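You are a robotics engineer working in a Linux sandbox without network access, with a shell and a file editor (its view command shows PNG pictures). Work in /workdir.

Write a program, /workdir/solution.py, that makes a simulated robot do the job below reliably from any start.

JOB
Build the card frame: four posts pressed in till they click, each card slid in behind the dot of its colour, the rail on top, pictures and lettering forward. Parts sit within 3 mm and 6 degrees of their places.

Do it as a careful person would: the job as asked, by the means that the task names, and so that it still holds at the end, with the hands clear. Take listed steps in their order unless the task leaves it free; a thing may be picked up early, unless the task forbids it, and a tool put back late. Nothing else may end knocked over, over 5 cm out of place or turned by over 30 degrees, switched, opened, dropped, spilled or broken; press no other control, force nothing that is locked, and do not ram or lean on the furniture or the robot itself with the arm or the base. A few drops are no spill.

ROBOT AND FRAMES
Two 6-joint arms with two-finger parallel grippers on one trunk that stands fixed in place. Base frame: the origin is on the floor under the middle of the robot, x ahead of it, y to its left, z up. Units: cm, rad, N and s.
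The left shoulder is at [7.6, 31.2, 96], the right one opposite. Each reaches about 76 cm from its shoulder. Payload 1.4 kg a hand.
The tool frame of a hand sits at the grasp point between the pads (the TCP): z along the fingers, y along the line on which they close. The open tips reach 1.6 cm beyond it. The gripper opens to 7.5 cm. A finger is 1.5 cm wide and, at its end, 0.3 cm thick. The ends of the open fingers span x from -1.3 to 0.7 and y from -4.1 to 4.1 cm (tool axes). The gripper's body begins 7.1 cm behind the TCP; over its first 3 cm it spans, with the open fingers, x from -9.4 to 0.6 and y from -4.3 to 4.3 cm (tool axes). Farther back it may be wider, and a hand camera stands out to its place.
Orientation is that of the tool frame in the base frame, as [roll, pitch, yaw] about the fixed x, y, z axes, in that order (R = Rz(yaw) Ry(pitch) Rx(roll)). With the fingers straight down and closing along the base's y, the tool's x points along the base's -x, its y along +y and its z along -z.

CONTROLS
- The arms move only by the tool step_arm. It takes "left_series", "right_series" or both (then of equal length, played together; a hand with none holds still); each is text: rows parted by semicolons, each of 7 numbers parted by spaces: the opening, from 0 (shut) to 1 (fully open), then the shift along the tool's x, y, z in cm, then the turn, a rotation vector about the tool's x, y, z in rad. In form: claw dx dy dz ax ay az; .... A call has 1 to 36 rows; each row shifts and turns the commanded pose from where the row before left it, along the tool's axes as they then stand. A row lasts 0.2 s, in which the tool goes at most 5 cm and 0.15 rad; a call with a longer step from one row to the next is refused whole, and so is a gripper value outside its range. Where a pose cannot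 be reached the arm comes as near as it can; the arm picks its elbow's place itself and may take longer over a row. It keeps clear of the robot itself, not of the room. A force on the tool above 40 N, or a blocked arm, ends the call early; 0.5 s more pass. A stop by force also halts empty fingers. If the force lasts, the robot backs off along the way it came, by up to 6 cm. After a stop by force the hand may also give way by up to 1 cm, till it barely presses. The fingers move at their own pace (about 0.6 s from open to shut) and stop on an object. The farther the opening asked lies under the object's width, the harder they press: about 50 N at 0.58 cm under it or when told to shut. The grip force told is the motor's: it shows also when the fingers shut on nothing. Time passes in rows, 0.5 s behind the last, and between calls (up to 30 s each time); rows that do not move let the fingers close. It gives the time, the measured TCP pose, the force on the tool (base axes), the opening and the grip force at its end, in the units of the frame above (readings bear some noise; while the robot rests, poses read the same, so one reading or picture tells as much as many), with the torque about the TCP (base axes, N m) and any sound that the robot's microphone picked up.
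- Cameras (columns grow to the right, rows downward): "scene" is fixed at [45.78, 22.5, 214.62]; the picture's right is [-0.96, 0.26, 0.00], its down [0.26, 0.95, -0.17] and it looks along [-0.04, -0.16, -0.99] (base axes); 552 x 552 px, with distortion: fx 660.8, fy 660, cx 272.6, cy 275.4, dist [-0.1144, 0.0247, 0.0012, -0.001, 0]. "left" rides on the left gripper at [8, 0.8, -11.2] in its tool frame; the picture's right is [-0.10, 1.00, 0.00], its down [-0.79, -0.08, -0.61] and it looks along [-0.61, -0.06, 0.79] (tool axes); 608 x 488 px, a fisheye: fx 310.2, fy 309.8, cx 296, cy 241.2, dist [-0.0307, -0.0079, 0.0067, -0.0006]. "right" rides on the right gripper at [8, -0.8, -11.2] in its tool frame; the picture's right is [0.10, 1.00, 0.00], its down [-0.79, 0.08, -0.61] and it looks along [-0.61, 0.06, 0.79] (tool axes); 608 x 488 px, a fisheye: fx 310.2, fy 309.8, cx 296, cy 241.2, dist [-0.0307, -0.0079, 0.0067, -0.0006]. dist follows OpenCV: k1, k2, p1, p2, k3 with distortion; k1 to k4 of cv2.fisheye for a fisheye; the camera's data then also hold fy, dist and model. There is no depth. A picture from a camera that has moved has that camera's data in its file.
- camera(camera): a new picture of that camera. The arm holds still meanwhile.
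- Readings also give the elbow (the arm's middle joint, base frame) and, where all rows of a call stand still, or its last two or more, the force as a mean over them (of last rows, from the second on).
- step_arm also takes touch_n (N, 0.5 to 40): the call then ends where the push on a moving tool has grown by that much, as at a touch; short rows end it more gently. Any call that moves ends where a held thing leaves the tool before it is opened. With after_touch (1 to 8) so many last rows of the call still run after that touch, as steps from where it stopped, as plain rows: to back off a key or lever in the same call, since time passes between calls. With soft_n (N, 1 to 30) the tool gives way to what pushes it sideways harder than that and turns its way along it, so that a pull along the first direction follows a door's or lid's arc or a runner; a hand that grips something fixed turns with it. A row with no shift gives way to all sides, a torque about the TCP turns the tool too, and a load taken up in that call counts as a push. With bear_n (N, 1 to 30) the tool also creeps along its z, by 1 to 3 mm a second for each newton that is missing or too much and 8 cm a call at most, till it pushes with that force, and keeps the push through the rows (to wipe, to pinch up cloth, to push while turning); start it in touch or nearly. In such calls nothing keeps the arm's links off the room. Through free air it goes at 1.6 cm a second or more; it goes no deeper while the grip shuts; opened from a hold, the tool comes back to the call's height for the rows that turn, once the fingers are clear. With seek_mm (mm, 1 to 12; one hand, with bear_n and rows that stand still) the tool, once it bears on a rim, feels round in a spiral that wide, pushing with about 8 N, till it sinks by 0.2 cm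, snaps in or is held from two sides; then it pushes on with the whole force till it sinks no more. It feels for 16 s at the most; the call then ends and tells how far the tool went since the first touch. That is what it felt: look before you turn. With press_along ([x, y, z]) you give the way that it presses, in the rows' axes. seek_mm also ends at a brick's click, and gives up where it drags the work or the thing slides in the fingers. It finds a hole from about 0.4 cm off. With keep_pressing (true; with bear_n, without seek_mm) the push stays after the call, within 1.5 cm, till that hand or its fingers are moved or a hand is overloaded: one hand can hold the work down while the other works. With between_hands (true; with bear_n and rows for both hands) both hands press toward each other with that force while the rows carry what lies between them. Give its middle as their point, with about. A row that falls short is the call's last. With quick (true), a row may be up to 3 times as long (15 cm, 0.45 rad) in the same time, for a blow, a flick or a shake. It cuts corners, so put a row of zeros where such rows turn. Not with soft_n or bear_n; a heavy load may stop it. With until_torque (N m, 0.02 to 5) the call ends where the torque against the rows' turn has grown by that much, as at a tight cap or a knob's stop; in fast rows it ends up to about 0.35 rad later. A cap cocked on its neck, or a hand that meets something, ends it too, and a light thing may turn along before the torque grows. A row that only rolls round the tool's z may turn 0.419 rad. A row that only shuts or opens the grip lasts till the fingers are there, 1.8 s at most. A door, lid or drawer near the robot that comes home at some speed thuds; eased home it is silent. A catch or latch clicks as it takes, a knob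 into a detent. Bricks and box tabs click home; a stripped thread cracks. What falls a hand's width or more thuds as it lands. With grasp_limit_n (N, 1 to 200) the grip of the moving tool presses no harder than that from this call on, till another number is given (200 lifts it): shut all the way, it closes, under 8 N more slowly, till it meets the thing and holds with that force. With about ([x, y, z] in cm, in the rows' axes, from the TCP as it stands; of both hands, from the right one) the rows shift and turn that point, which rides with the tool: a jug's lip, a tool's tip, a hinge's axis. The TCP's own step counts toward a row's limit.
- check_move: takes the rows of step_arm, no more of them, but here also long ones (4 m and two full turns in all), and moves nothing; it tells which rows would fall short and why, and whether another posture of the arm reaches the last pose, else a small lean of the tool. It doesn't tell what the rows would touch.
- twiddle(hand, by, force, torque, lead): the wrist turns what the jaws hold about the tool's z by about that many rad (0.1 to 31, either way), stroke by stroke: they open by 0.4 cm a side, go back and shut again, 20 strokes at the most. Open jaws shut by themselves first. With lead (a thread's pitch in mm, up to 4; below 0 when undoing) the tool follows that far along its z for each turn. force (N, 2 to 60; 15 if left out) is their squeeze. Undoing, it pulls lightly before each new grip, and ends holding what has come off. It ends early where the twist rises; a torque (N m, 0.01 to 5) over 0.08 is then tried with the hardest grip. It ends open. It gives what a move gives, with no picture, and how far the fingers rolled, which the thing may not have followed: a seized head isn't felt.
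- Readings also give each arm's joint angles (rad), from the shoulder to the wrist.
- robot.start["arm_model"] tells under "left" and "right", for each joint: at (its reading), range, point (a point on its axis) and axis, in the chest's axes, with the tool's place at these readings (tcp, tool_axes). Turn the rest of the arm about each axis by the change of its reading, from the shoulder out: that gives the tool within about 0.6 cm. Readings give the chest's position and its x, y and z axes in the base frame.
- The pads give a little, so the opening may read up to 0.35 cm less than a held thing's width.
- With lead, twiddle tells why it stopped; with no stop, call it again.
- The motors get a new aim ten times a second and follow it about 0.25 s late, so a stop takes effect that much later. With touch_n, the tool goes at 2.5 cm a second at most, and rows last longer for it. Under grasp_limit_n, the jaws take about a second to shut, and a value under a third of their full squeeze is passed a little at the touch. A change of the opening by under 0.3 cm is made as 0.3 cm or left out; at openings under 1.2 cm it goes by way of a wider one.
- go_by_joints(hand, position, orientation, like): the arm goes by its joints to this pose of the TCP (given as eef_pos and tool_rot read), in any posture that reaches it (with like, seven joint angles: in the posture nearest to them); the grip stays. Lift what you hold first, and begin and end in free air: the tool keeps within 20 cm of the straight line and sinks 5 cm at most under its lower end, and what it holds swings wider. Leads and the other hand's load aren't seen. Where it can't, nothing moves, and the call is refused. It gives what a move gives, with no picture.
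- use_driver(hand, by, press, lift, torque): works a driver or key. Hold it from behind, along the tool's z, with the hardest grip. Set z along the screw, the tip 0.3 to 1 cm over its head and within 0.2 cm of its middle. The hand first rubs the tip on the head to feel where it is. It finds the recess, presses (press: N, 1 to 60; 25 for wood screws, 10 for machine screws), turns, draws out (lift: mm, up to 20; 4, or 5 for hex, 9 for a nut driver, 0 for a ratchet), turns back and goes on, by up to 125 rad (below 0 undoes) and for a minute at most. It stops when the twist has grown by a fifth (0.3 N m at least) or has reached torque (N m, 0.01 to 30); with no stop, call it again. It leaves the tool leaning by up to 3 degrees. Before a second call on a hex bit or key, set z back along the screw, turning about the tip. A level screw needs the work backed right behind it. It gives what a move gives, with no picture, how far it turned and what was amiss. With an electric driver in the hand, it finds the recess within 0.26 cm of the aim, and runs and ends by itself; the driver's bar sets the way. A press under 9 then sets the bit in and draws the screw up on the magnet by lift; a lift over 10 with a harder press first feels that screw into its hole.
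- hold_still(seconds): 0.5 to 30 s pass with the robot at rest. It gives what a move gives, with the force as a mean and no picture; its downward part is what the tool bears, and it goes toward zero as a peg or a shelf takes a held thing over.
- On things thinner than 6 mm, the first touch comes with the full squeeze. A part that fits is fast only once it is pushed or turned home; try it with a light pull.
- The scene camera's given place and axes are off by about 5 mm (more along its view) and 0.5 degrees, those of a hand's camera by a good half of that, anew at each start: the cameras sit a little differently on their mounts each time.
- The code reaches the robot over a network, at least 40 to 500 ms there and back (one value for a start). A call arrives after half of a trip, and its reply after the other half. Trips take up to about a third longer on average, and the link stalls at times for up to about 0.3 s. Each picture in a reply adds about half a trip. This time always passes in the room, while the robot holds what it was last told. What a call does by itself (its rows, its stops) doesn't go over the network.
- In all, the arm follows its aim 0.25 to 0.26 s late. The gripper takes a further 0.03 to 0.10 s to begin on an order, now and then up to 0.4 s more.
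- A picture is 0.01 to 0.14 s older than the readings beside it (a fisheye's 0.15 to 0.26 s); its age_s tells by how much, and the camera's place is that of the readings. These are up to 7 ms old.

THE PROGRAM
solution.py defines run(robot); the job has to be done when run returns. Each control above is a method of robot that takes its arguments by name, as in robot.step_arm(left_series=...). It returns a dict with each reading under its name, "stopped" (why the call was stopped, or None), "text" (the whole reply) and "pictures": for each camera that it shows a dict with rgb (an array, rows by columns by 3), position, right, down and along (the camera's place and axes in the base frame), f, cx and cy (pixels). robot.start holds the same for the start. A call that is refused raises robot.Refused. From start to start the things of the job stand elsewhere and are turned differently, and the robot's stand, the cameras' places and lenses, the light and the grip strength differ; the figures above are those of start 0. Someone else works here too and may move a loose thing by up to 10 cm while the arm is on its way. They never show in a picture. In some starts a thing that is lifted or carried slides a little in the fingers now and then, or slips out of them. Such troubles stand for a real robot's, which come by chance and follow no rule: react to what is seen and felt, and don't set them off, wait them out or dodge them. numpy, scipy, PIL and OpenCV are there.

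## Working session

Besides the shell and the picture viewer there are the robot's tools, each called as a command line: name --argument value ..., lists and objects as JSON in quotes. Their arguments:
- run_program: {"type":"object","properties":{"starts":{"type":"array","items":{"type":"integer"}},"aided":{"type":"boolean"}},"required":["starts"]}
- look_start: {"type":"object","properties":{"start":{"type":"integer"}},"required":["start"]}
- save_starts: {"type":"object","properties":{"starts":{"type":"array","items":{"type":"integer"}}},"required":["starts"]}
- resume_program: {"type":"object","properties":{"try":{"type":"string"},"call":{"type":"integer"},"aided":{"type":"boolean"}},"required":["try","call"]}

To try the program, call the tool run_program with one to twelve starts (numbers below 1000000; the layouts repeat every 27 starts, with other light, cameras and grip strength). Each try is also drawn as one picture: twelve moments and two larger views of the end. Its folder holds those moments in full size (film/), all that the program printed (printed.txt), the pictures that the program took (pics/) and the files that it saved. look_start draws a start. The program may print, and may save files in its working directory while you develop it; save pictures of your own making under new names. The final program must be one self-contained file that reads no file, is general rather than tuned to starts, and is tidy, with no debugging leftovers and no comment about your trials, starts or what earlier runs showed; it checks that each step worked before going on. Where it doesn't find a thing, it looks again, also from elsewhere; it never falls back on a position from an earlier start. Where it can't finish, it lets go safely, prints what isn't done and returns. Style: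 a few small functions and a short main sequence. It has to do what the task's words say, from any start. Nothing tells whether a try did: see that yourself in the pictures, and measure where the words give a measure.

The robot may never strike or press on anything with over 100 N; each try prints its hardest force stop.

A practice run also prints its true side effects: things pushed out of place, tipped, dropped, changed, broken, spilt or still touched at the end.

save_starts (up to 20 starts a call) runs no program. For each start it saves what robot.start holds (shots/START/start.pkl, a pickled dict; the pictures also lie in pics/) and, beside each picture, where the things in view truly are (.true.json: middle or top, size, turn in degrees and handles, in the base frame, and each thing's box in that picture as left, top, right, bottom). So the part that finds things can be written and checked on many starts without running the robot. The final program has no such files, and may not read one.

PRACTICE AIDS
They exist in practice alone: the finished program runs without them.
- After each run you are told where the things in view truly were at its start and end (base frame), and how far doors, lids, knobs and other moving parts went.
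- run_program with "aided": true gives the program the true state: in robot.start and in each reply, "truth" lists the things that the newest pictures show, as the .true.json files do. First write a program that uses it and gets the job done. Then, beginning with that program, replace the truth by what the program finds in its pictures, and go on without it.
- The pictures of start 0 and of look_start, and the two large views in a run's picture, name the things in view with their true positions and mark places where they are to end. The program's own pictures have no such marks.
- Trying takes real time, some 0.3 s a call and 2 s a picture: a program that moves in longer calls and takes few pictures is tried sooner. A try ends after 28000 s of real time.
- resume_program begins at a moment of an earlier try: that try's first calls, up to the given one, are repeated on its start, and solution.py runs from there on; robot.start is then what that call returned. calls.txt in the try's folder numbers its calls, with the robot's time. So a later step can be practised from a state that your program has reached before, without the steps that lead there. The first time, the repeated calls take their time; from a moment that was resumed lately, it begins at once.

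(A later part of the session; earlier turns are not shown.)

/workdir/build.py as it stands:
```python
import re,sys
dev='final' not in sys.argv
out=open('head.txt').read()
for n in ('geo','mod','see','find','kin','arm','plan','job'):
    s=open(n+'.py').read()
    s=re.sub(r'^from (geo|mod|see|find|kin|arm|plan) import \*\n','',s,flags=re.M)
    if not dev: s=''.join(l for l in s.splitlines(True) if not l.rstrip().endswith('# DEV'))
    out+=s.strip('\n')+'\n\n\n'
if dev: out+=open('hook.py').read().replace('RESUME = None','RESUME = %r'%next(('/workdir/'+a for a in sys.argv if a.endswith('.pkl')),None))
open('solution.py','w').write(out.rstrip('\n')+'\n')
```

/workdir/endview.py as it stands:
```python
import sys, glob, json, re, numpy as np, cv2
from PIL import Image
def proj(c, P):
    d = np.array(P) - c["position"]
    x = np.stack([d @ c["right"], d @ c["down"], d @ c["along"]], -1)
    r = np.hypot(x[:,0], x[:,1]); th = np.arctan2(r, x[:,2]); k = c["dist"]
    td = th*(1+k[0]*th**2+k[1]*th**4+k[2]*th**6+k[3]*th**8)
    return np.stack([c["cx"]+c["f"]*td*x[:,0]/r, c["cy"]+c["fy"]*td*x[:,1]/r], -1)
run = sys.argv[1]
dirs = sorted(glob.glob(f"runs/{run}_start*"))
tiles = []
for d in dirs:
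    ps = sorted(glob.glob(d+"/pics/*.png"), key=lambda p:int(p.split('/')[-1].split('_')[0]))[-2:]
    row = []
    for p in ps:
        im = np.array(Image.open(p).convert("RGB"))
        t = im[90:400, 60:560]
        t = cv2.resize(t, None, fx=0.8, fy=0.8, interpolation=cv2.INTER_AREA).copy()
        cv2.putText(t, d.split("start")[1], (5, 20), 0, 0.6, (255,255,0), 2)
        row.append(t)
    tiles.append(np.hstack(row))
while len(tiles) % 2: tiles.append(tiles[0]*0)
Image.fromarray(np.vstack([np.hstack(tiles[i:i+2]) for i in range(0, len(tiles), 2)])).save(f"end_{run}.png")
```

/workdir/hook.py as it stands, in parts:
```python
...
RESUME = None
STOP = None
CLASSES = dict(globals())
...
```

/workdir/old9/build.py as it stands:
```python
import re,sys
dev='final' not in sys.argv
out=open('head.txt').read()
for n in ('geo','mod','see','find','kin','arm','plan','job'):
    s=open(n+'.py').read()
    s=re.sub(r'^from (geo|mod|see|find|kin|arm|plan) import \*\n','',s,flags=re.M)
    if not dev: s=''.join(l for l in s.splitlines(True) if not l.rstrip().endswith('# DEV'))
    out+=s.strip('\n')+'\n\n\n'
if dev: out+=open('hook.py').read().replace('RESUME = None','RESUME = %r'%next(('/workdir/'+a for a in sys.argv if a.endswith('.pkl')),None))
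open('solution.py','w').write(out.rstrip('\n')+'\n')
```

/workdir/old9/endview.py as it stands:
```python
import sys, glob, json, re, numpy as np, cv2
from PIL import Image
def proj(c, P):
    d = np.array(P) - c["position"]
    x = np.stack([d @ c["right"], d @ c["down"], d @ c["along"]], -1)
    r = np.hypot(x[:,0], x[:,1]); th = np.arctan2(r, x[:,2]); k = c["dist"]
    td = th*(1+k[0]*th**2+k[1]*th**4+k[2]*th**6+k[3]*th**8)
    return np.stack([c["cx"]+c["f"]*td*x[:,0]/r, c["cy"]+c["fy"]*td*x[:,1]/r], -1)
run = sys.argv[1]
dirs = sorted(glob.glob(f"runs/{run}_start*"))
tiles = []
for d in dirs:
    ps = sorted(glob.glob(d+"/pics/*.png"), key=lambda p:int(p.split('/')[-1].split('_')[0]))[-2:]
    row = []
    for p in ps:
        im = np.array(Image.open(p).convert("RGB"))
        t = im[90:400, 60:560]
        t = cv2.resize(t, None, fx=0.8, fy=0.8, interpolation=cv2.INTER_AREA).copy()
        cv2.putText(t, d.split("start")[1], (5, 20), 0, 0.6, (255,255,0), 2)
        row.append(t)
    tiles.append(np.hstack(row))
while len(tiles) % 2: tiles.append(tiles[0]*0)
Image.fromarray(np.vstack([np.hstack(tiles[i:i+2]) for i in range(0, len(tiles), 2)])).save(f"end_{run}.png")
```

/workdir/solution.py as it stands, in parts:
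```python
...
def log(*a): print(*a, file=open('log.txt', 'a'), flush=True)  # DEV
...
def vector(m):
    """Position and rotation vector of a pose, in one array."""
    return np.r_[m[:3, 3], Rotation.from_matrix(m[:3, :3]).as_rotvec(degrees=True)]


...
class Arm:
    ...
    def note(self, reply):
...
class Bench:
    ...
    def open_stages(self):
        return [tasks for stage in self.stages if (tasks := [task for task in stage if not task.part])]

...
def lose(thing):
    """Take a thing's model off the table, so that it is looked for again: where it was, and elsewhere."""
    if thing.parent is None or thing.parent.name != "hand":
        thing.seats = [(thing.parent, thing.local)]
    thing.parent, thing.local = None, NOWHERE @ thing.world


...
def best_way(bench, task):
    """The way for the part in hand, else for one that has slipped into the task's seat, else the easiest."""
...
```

```bash
cd /workdir; python3 sm.py 050; grep -h "ASIDE\|STAND\|DROP\|SETBACK" runs/050_start515/log.txt | cut -c1-250; echo; cat find.py | sed -n '1,200p'
```

```text
runs/050_start514 | P-4.2 l p0:. | P-12.6 l p0:. | P4.2 l p1:.. | P12.6 l p5:. | ASIDE rail | DRAG base | B8.4 r p0:. z-0.02 t313 | R0.0 r p1:. z-0.13 t356 | G-8.4 r p7:.. z-0.02 t409 | RAIL0.0 l p0:. z0.08 t458
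runs/050_start515 | P-4.2 l p0:.. | P-12.6 l p0:.. | P4.2 l p1:. | P12.6 l p8:.. | ASIDE rail | DRAG base | B8.4 r p1:. z-0.04 t403 | R0.0 r p2:. z-0.11 t455 | G-8.4 r p30:.. z-0.10 t525 | RAIL0.0 l p0:. z0.03 t581
ASIDE rail 300 [ 45.05  52.53  75.     0.     0.   108.12] 0.0 left [  0.   0.   2.   0. 165.   0.]

from see import *

# ---------------------------------------------------------------- finding things

CELL = 0.25
GRID = np.moveaxis(np.mgrid[18:76:CELL, -72:72:CELL], 0, -1)


def family(thing, things):
    return [t for t in things if thing in t.line()]


def from_above(view, height):
    """The view's colours on a level plane over the table, as a map; black where it does not show."""
    points = moved(inverse(view.camera.world), np.dstack([GRID, np.full(GRID.shape[:2], TABLE + height)]))
    return view.read(points) * view.shows(points)[..., None]


def blobs(view, half, height, stuff):
    """Where rectangles of this stuff and half size lie at that height: the four likeliest poses on the table."""
    colours = from_above(view, height)
    share = likeness(colours)[..., stuff] * np.clip(4 - 4 * colours[..., 1] / (0.7 if stuff == DARK else 1.3), 0, 1)
    span = int((norm(half) + 1) / CELL)
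    cells, scores = np.moveaxis(np.mgrid[-span:span + 1, -span:span + 1], 0, -1) * CELL, []
    for yaw in range(0, 180, 4):
        outside = (abs(cells @ pose(turn=(0, 0, yaw))[:2, :2]) - half).max(-1)
        inner, ring = outside < 0, (outside > 0.25) & (outside < 1.25)
        scores.append(cv2.filter2D(np.sqrt(share), -1, inner / inner.sum() - ring / ring.sum()))
    score, yaws, found = np.max(scores, 0), 4 * np.argmax(scores, 0), []
    for _ in range(4):
        best = np.unravel_index(score.argmax(), score.shape)
        found.append(pose((*GRID[best], TABLE), (0, 0, yaws[best])))
        score[norm(GRID - GRID[best]) < 4] = -1
    return found


def agreement(views, things, thing):
    """How well the views bear out a thing and what it carries, from 0 to 1; less where little of them shows."""
    shares, counts = np.transpose([Outline(v, things, 3, thing).agreement(*family(thing, things)) for v in views])
    weights = np.minimum(counts / 50, 1)
    return shares @ weights / max(weights.sum(), 1)


def support(lines, thing, slack):
    """How well outlines bear out a thing's place, by the edges that would tell a move like the slack; 1 if none."""
    telling = np.concatenate([np.minimum(norm(o.slopes(thing) * slack), 30) * o.counts for o in lines])
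    return (np.concatenate([o.found() for o in lines]) @ telling + 30) / (telling.sum() + 30)


def one_off(views, things, thing):
    """Holes repeat along the base and the rail: the shift by one hole that suits the views much better, if any."""
    here, steps, scores = thing.local, (0, -PITCH, PITCH) if thing.half[0] > PITCH else (0,), []
    for step in steps:
        thing.local = here @ pose((step, 0, 0))
        lines = [Outline(view, things, 3, thing) for view in views]
        scores.append(sum((o.found() - 0.45) @ o.counts for o in lines) - 35 * bool(step))
    thing.local = here
    if np.argmax(scores): log("STRAY alias", thing.name, np.array(scores))  # DEV
    return steps[np.argmax(scores)]


def reverse(views, things, thing):
    """The ends of a lying post look much alike: turn its model end for end if the views show the tenon there."""
    def wooden():
        seen = [colour for view in views for xs, ys in (((-0.35, 0.35), (-0.35, 0.35)), ((-0.3, 0.3), (-0.45, 0.45)))
                for colour in colours(view, things, thing, xs, ys, (-0.9, -0.6, -0.3))]
        return (sum(likeness(colour)[WOOD] for colour in seen) + 1.2) / (len(seen) + 2)

    if thing.name != "post" or thing.parent is not None:
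        return False
    here, score, middle = thing.local, wooden(), np.array([0, 0, POST_HEIGHT / 2])
    thing.local = here @ pose(middle, 180 * np.round(here[2, :3])) @ pose(-middle)
    log("ends %.2f %.2f" % (score, wooden()))  # DEV
    if wooden() < score + 0.1:
        thing.local = here
    return thing.local is not here


def guesses(view, thing, others):
    """Where the view suggests that a thing lies, in any way that it can: on the table or, if fallen, on others."""
    for lie, lift in itertools.product(thing.lies, (0, DECK) if thing.name in ("post", "rail") else (0,)):
        lie = lowered(thing, lie @ pose(-thing.middle))
        top, half = moved(lie, thing.solids[0].corners)[:, 2].max() - TABLE, abs(lie[:2, :3]) @ thing.half
        for spot in blobs(view, half, top + lift, thing.solids[0].stuff):
            for level in raised(spot @ [np.eye(4), HALF_TURN] @ lie, -TABLE):
                if not lift:
                    yield level
                elif overlap(thing, level, others) > 0.3:
                    yield propped(thing, level, others)


def doubt(thing, others):
    """What speaks against a loose thing's place: it reaches into others, lies on them, or merges with their colour."""
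    under = moved(thing.world, thing.skin()) * (1, 1, 0) + (0, 0, TABLE)
    merged = [t.distance(under) < 0.7 for t in others if not t.parent and t.solids[0].stuff == thing.solids[0].stuff]
    return np.dot((0.15, 0.05, 0.2), (overlap(thing, thing.world, others) > 0.4, not lies_flat(thing),
                                      np.any(merged, 0).mean() > 0.7))


def find(views, thing, things):
    """Search the views for a thing, in its seats and on the table; if it is there, put its model there."""
    results, heading = [(0.68, thing.parent, thing.local)], thing.world[:3, 0]
    others = [t for t in things if thing not in t.line()]
    for parent, local in thing.seats + [(None, m) for view in views for m in guesses(view, thing, others)]:
        thing.parent, thing.local = parent, local
        thing.slack = (0.1, 0.1, 0.6, 2, 2, 1) if parent else on_table(thing, 0.5, 2)
        fit(views, things, [thing], (6, 3), starts=4, only=thing)
        if parent:
            results.append((agreement(views, things, thing) + 0.15, parent, thing.local))
        elif all(t.distance(moved(thing.world, thing.middle)) > 0 for t in others):
            results.append((agreement(views, things, thing) - doubt(thing, others), None, thing.local))
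    log("find", thing.name, np.sort([r[0] for r in results])[:-7:-1])  # DEV
    best = int(np.argmax([result[0] for result in results]))
    _, thing.parent, thing.local = results[best]
    if thing.name == "rail" and thing.world[:3, 0] @ heading < 0:      # its ends look alike, and do not swap in a fall
        thing.local = thing.local @ HALF_TURN
    reverse(views, things, thing)
    thing.slack = SEATED if thing.parent else on_table(thing)
    return best > 0


def hold(views, things, load):
    """How well the views bear out a load's pose, by those of its edges that would tell a slide."""
    lines = [Outline(view, things, 3, load) for view in views]
    telling = np.concatenate([np.minimum(norm(o.slopes(load) * in_grip(load, 1, 8)), 8) * o.counts for o in lines])
    return np.concatenate([o.found() for o in lines]) @ telling / (telling.sum() + 20)


def search_grip(views, things, load):
    """Try whether the load has slid in the fingers: straight down, and if that does not fit, turned as well."""
    held, down = load.local, unit(-load.parent.world[2, :3] * (1, 0, 1))
    results = [(hold(views, things, load) + 0.15, held)]
    for turn in (0, -12, 12, -26, 26):
        for drop in (0, 0.9, 1.8, 2.7, 3.6):
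            load.local, load.slack = pose(drop * down, (0, turn, 0)) @ held, in_grip(load, 0.7, 6)
            fit(views, things, [load], (14, 6, 3), starts=3, only=load)
            results.append((hold(views, things, load), load.local))
        score, load.local = max(results, key=lambda result: result[0])
        if score > 0.6:
            break
    load.slack = in_grip(load, 0.3, 3)
    log("hold %.2f %.2f %d" % (results[0][0] - 0.15, score, len(results)), *(["SLID", vector(load.local @ inverse(held))] if load.local is not held else []))  # DEV
    return load.local is not held


def colours(view, things, thing, xs, ys, zs):
    """The colours at those points of a grid on the thing which the view shows unhidden."""
    eye = inverse(view.camera.world)
    points = moved(eye @ thing.world, product(xs, ys, zs))
    depth = cast(view.screens + [(s, eye @ t.world) for t in things for s in t.solids], unit(points))[0]
    return list(view.read(points[None])[0][view.shows(points) & (depth > norm(points) - 0.1)])


def bare_table(view):
    """A map of where the view shows nothing but table."""
    top = from_above(view, 0)
    bare = (top.max(-1) < 1.25 * top.min(-1)) & (top[..., 1] > 0.5)
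    return cv2.blur(bare.astype(np.float32), (13, 13)) > 0.9
```

```bash
cd /workdir && sed -n '1,110p' arm.py; ls runs/050_start515/*.pkl | grep state | head -8; sed -n '38,60p' runs/049_start515/calls.txt | tr '\n' ';'; grep -n "KEEP\|TASK" runs/050_start515/log.txt | head -8 | cut -c1-150
```

```text
from kin import *
from see import *

# ---------------------------------------------------------------- arms


class Setback(Exception):
    """A step did not go as planned."""


def covariance(a, b):
    """How alike the readings' errors are in two sets of sightings (their ages, joint angles and Jacobians)."""
    apart = ((a[1][:, None] - b[1]) ** 2).sum(-1)[:, None, :, None]
    near, recent = np.exp(-apart / 5000), np.exp(-abs(a[0][:, None] - b[0])[:, None, :, None] / 2 - apart / 500)
    in_joints = np.einsum("aik,bjk->aibj", a[2], b[2]) * (2 + 0.3 * near + 0.04 * recent)
    in_room = np.diag([0.5, 0.5, 0.1, 0.1, 0.1, 0.2])[:, None] * (1 + 0.1 * near + 0.02 * recent)
    return (in_joints + in_room).reshape(6 * len(a[0]), -1)


class Arm:
    """One arm. Its `hand` is where the tool truly is: the readings, corrected by what its camera has shown."""

    def __init__(self, robot, side):
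        self.robot, self.side, self.outward = robot, side, 1 if side == "left" else -1
        self.shoulder = np.add(robot.start["chest position"], (6, 30 * self.outward, 0))
        self.hand, self.load, self.clicked, self.sightings = make_hand(), None, False, []
        self.fingers = [make_finger(self.hand, side) for side in (-1, 1)]
        self.note(robot.start)
        self.order, self.opening, self.sag, self.bias = self.q.copy(), self.width, np.zeros(6), np.zeros(6)
        picture = robot.start["pictures"][side]
        self.camera = Thing("camera", self.hand, inverse(self.hand.world) @ camera_pose(picture), (0.3,) * 6)
        self.white = View(picture, self.camera).table_colour()
        fit([View(picture, self.camera, self.white)], [self.hand] + self.fingers, [self.camera], (12, 4, 3))

    def note(self, reply):
        m = pose(reply[self.side + "_eef_pos"])
        m[:3, :3] = Rotation.from_euler("xyz", reply[self.side + "_tool_rot"]).as_matrix()
        self.q, self.width = joints(self.shoulder, m)[0], reply[self.side + "_grip_width"]
        self.clicked |= "snap" in reply["text"]
        self.force = np.array(reply[self.side + "_ft_force"])  # DEV
        extra = [l for l in reply["text"].splitlines() if not l.startswith(("time_s", "left_", "right_", "chest", "left joints", "right joints"))]  # DEV
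        self.time = reply["time_s"]  # DEV
        if extra and self.sightings: log("TEXT", extra)  # DEV
        self.hand.world = twisted(m, self.error(self.q))
        for finger, side in zip(self.fingers, (-1, 1)):
            finger.local = pose((0, side * self.width / 2, 0))

    def view(self):
        return View(self.robot.camera(camera=self.side)["pictures"][self.side], self.camera, self.white)

    def screens(self):
        """The hand's own solids, placed in its camera's frame."""
        return [(s, inverse(self.camera.world) @ t.world) for t in [self.hand] + self.fingers for s in t.solids]

    def error(self, q):
        """How far the tool truly lies from where it is read, regressed on the sightings."""
        if not self.sightings:
            return np.zeros(6)
        return covariance((np.zeros(1), q[None], forward(self.shoulder, q[None])[1]), self.known) @ self.weights

    def learn(self):
        """Take the hand's present pose, as fitted to a picture, for a sighting."""
        self.sightings = [(self.q, twist(forward(self.shoulder, self.q)[0], self.hand.world))] + self.sightings[:50]
        qs, errors = map(np.array, zip(*self.sightings))
        self.known, self.bias = (np.arange(len(qs)), qs, forward(self.shoulder, qs)[1]), errors.mean(0)
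        self.weights = np.linalg.solve(covariance(self.known, self.known) + 1e-5 * np.eye(errors.size), errors.ravel())

    def room(self, poses):
        """How far the arm stays from its limits (about degrees) with the tool truly at these poses."""
        return joints(self.shoulder, twisted(poses, -self.bias))[1]

    def aim(self, goal):
        """The joint readings at which the tool will truly be at the goal."""
        q = joints(self.shoulder, goal)[0]
        for _ in range(3):
            q = joints(self.shoulder, twisted(goal, -self.error(q)))[0]
        return q

    def drive(self, orders, speed=4.0, **options):
        """Run through these joint orders, at most `speed` cm a row."""
        path = [self.order]
        for order in np.clip(orders, LOWEST, HIGHEST):
            steps = forward(self.shoulder, np.linspace(path[-1], order, 4))[1] @ (order - path[-1])
            size = (norm(steps.reshape(-1, 2, 3)) / (speed, min(7, 3 * speed))).max()
            path += list(np.linspace(path[-1], order, int(size) + 2)[1:])
        poses = forward(self.shoulder, np.array(path))[0]
        steps = [vector(m) for m in inverse(poses[:-1]) @ poses[1:]]
        rows = [" ".join(f"{v:.5f}" for v in (min(self.opening / 7.5, 1), *s[:3], *np.radians(s[3:]))) for s in steps]
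        for i in range(0, len(rows), 36):
            reply = self.robot.step_arm(**{self.side + "_series": ";".join(rows[i:i + 36])}, **options)
            self.note(reply)
            if reply["stopped"] or "out of reach" in reply["text"]:
                self.order = self.q.copy()
                raise Setback(f"the {self.side} arm was stopped ({reply['stopped'] or 'out of reach'})")
            self.order = path[min(i + 36, len(rows))]
        if self.slipped():
            raise Setback(f"the {self.load.name} has slipped out of the fingers")

    def slipped(self):
        return self.load is not None and self.width < abs(self.load.local[1, :3]) @ self.load.half

    def follow(self, qs, speed, **options):
        """Lead the joints through these readings, ordering them ahead by their sag and friction."""
        lag, orders = self.order - self.q - self.sag, []
        for a, b in zip([self.q] + qs, qs):
            lag = np.clip(lag + 4 * (b - a), -FRICTION, FRICTION)
            orders.append(b + self.sag + lag)
        self.drive(orders, speed, **options)

    def move(self, goal, speed=2.0, lift=0.0, **options):
runs/050_start515/state_151.pkl
runs/050_start515/state_18.pkl
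runs/050_start515/state_200.pkl
runs/050_start515/state_263.pkl
runs/050_start515/state_350.pkl
runs/050_start515/state_403.pkl
runs/050_start515/state_455.pkl
runs/050_start515/state_525.pkl
38 68.1 s step_arm;39 69.6 s step_arm;40 72.1 s step_arm;41 73.6 s step_arm;42 75.5 s step_arm;43 79.8 s step_arm;44 83.2 s step_arm;45 83.5 s camera;46 86.8 s step_arm;47 87.2 s camera;48 89.8 s step_arm;49 92.1 s step_arm;50 93.8 s step_arm;51 94.2 s camera;52 96.8 s step_arm;53 99.8 s step_arm;54 101.2 s step_arm;55 102.9 s step_arm;56 104.0 s step_arm;57 107.1 s step_arm;58 107.5 s camera;59 110.3 s step_arm;60 110.7 s camera;11:KEEP state_18.pkl
12:KEEP state_18.pkl
13:TASK a post -4.2 left 0.0 [ -0.2   0.    8.    0.  165.    0. ] t 18.9
42:KEEP state_85.pkl
43:KEEP state_85.pkl
44:TASK a post -12.6 left 0.0 [ -0.2   0.    8.    0.  165.    0. ] t 85.8
70:KEEP state_151.pkl
71:KEEP state_151.pkl
```

```bash
cd /workdir && cp hook.py old9/hook.py && cat >> hook.py <<'EOF'
    plain_bench = Bench
    def Bench(robot):
        bench = plain_bench(robot)
        if DROPPED is not None:
            for a in bench.arms:
                a.note(robot.start); a.order, a.opening = a.q.copy(), a.width
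            w = best_way(bench, [t for t in bench.open_stages()[0]][DROPPED])
            log('LOSE', vector(w.part.world))
            lose(w.part)
            bench.setbacks = 1
        return bench
EOF
sed -i 's/^STOP = None/STOP = None\nDROPPED = None/' hook.py
python3 build.py runs/050_start515/state_85.pkl && sed -i 's/^DROPPED = None/DROPPED = 0/' solution.py && python3 -c "import solution" && sed -n 44,50p runs/050_start515/log.txt | cut -c1-200
```

```text
TASK a post -12.6 left 0.0 [ -0.2   0.    8.    0.  165.    0. ] t 85.8
look 14 l t96 0.87 374 post 0.87 81 s0.87 jump [ 0.01 -0.16 -0.01 -0.02  0.15  0.3 ]
miss [-0.17 -0.16  0.44 -0.33  0.22  0.18]
look 15 l t99 0.86 397 post 0.86 86 s0.86 jump [ 0.02 -0.03 -0.01 -0.06 -0.08  0.1 ]
miss [-0.12  0.05  0.05 -0.13 -0.1  -0.15]
width 1.94
look 16 l t106 0.80 380 jump [ 0.14 -0.09 -0.01  0.55  0.71  0.18]
```

resume_program --try "049_start515" --call 58 --aided true

```text
start 515: the program ran to its end; ended at 784 s after 339 calls; force stops 0; side effects: none; picture: runs/051_start515/film.png
truly, at the start (base frame, cm): frame base middle [46.5, 6.4, 76.1], turned -87.0 degrees; prize card middle [46.2, -21.9, 81.1], turned -103.0 degrees; prize card middle [41.0, -18.2, 81.1], turned -103.0 degrees; prize card middle [34.6, -19.2, 81.1], turned -103.0 degrees; frame rail middle [34.1, 6.9, 75.8], turned -82.0 degrees; grooved post middle [38.0, 35.7, 82.4], turned -103.0 degrees; grooved post middle [47.7, 33.4, 82.4], turned -103.0 degrees; grooved post middle [36.7, 30.2, 82.4], turned -103.0 degrees; grooved post middle [46.4, 28.0, 82.4], turned -103.0 degrees; card holder middle [40.7, -19.4, 76.3], turned -103.0 degrees; post holder middle [42.2, 31.8, 76.1], turned -103.0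 degrees; block battery middle [58.5, -8.5, 75.8], turned -90.0 degrees; plastic drawer tag middle [57.0, -18.0, 75.3], turned -90.0 degrees; battery tester test button middle [62.7, 1.0, 77.8], slid to -0.0 (shut 0.0, open 0.3); tag printer clear button middle [62.4, -18.2, 78.8], slid to -0.0 (shut 0.0, open 0.3); plastic drawer tag middle [57.0, -26.0, 75.3], turned -90.0 degrees
truly, at the end (base frame, cm): frame base middle [33.4, 5.3, 76.1], turned -86.0 degrees; prize card middle [32.9, 13.6, 82.3], turned -86.0 degrees; prize card middle [33.4, 5.3, 82.3], turned -86.0 degrees; prize card middle [33.8, -3.1, 82.3], turned -86.0 degrees; frame rail middle [33.4, 5.4, 88.5], turned -86.0 degrees; grooved post middle [33.1, 9.5, 82.5], turned -86.0 degrees; grooved post middle [32.6, 17.9, 82.5], turned -86.0 degrees; grooved post middle [33.6, 1.1, 82.5], turned -87.0 degrees; grooved post middle [34.1, -7.3, 82.5], turned -86.0 degrees; post holder middle [42.2, 31.8, 76.1], turned -103.0 degrees; card holder middle [40.7, -19.4, 76.3], turned -103.0 degrees; nickel coin middle [59.3, -45.6, 75.5], turned -3.0 degrees; quarter coin middle [59.3, -42.0, 75.5], turned -174.0 degrees; quarter coin middle [59.3, -38.4, 75.5], turned 4.0 degrees
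truly, parts that move: battery tester test button slides from 0 (shut) to 3 (open) mm: -0 at the start, -0 to -0 on the way, -0 at the end; tag printer clear button slides from 0 (shut) to 3 (open) mm: -0 at the start, -0 to -0 on the way, -0 at the end; tag printer print button slides from 0 (shut) to 3 (open) mm: -0 at the start, -0 to -0 on the way, -0 at the end; tag printer m button slides from 0 (shut) to 3 (open) mm: -0 at the start, -0 to -0 on the way, -0 at the end; paint mixer run button slides from 0 (shut) to 3 (open) mm: -0 at the start, -0 to -0 on the way, -0 at the end; tag printer o button slides from 0 (shut) to 3 (open) mm: -0 at the start, -0 to -0 on the way, -0 at the end; tag printer r button slides from 0 (shut) to 3 (open) mm: -0 at the start, -0 to -0 on the way, -0 at the end; mixer cup turns from 0 (shut) to 360 (open) degrees: 0 at the start, 0 to 0 on the way, 0 at the end
Setback: the post lies the other way round
Setback: the left arm was stopped (stopped in row 7 (left hand): the held thing left the tool; the commanded pose is now the measured one)
```

```bash
cd /workdir && python3 sm.py 051; grep -h "LOSE\|ASIDE\|STAND\|DROP\|SETBACK\|ends\|find \|down\|width\|grasp off" runs/051_start515/log.txt | cut -c1-200 | head -40
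```

```text
runs/051_start515 | ASIDE post | SETBACK the post lies the other way round | ASIDE post | STAND.. | P4.2 l p5: | P-12.6 l p0:. | P12.6 l p9:. | ASIDE rail | SETBACK the left arm was stopped (stopped in row 7 (left hand): the held thing left the tool; the commanded po | DROP rail left [ 33.9 5.77 79.61 110.41 126.51 -14.25] 445.3 | ASIDE rail | DRAG base | B8.4 r p1:. z-0.09 t590 | R0.0 r p1:. z-0.10 t643 | G-8.4 r p25:. z-0.07 t700 | RAIL0.0 l p0:.. z0.06 t767
LOSE [47.44 32.34 77.2   0.    0.   77.18]
find post holder [0.86 0.68 0.62 0.33 0.32 0.31]
find post [0.87 0.87 0.86 0.85 0.8  0.76]
ends 0.84 0.83
ASIDE post 1004 [  32.46   54.81   76.    -23.86  114.29 -114.29] 81.97299094777686 left [ -0.    -1.     5.5  -97.52 -97.52 -45.48]
ends 0.77 0.87
SETBACK the post lies the other way round
ASIDE post 1002 [  32.43   48.8    76.    -40.77  101.69 -101.69] 75.72915240426278 left [ -0.    -1.     3.   -46.72  46.72  80.93]
ends 0.91 0.46
ends 0.73 0.60
width 1.63
grasp off [-0.09  0.01 -0.24  0.11 -0.02 -0.05]
down [  32.65   48.99   76.1   -40.39  100.86 -101.47] [-2.8  0.2  8.9]
ends 0.83 0.32
STAND [  32.61   48.95   76.    -40.98  101.52 -101.52] [ 46.49   1.2   77.2    0.     0.   -87.38] 35.60159657801365 left [ -0.    -1.     8.   -76.58  76.58  64.26]
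ends 0.92 0.52
ends 0.88 0.43
width 1.63
grasp off [-0.23 -0.01  0.1   0.91  0.48 -0.22]
width 1.9
grasp off [-0.04  0.1  -0.14  0.05 -0.2   0.18]
width 1.63
grasp off [-0.04  0.09 -0.03 -0.15  0.12 -0.03]
width 1.63
grasp off [ 0.08  0.04 -0.04 -0.24 -0.05 -0.09]
ASIDE rail 292 [ 45.02  52.56  75.     0.     0.   108.01] 0.0 left [  0.   0.   2.   0. 165.   0.]
width 2.32
grasp off [-0.21 -0.    0.24 -0.1  -0.    0.32]
SETBACK the left arm was stopped (stopped in row 7 (left hand): the held thing left the tool; the commanded pose is now the measured one)
DROP rail left [ 33.9    5.77  79.61 110.41 126.51 -14.25] 445.3
find rail [0.95 0.95 0.95 0.82 0.82 0.68]
ASIDE rail 304 [40.59 52.52 75.    0.    0.   57.15] 0.625 left [  0.   0.   2.   0. 160.   0.]
width 2.32
grasp off [ 0.11 -0.    0.13 -0.02  0.01  0.15]
down [40.5  52.55 75.06  0.18 -0.04 57.19] [-0.2  0.9  5. ]
width 1.63
width 0.61
grasp off [-0.08  0.07  0.16 -0.16 -0.36 -0.14]
width 0.61
grasp off [ 0.25 -0.03  0.15  0.26 -0.08  0.47]
```

```bash
cd /workdir && python3 build.py final && python3 -c "import solution; print('ok')" && grep -c "DEV\|log(\|pickle\|truth\|DROPPED" solution.py; awk 'length>120' solution.py | wc -l; cp solution.py final_v2.py; python3 endview.py 049; grep -c . solution.py
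```

```text
ok
2
0
1285
```

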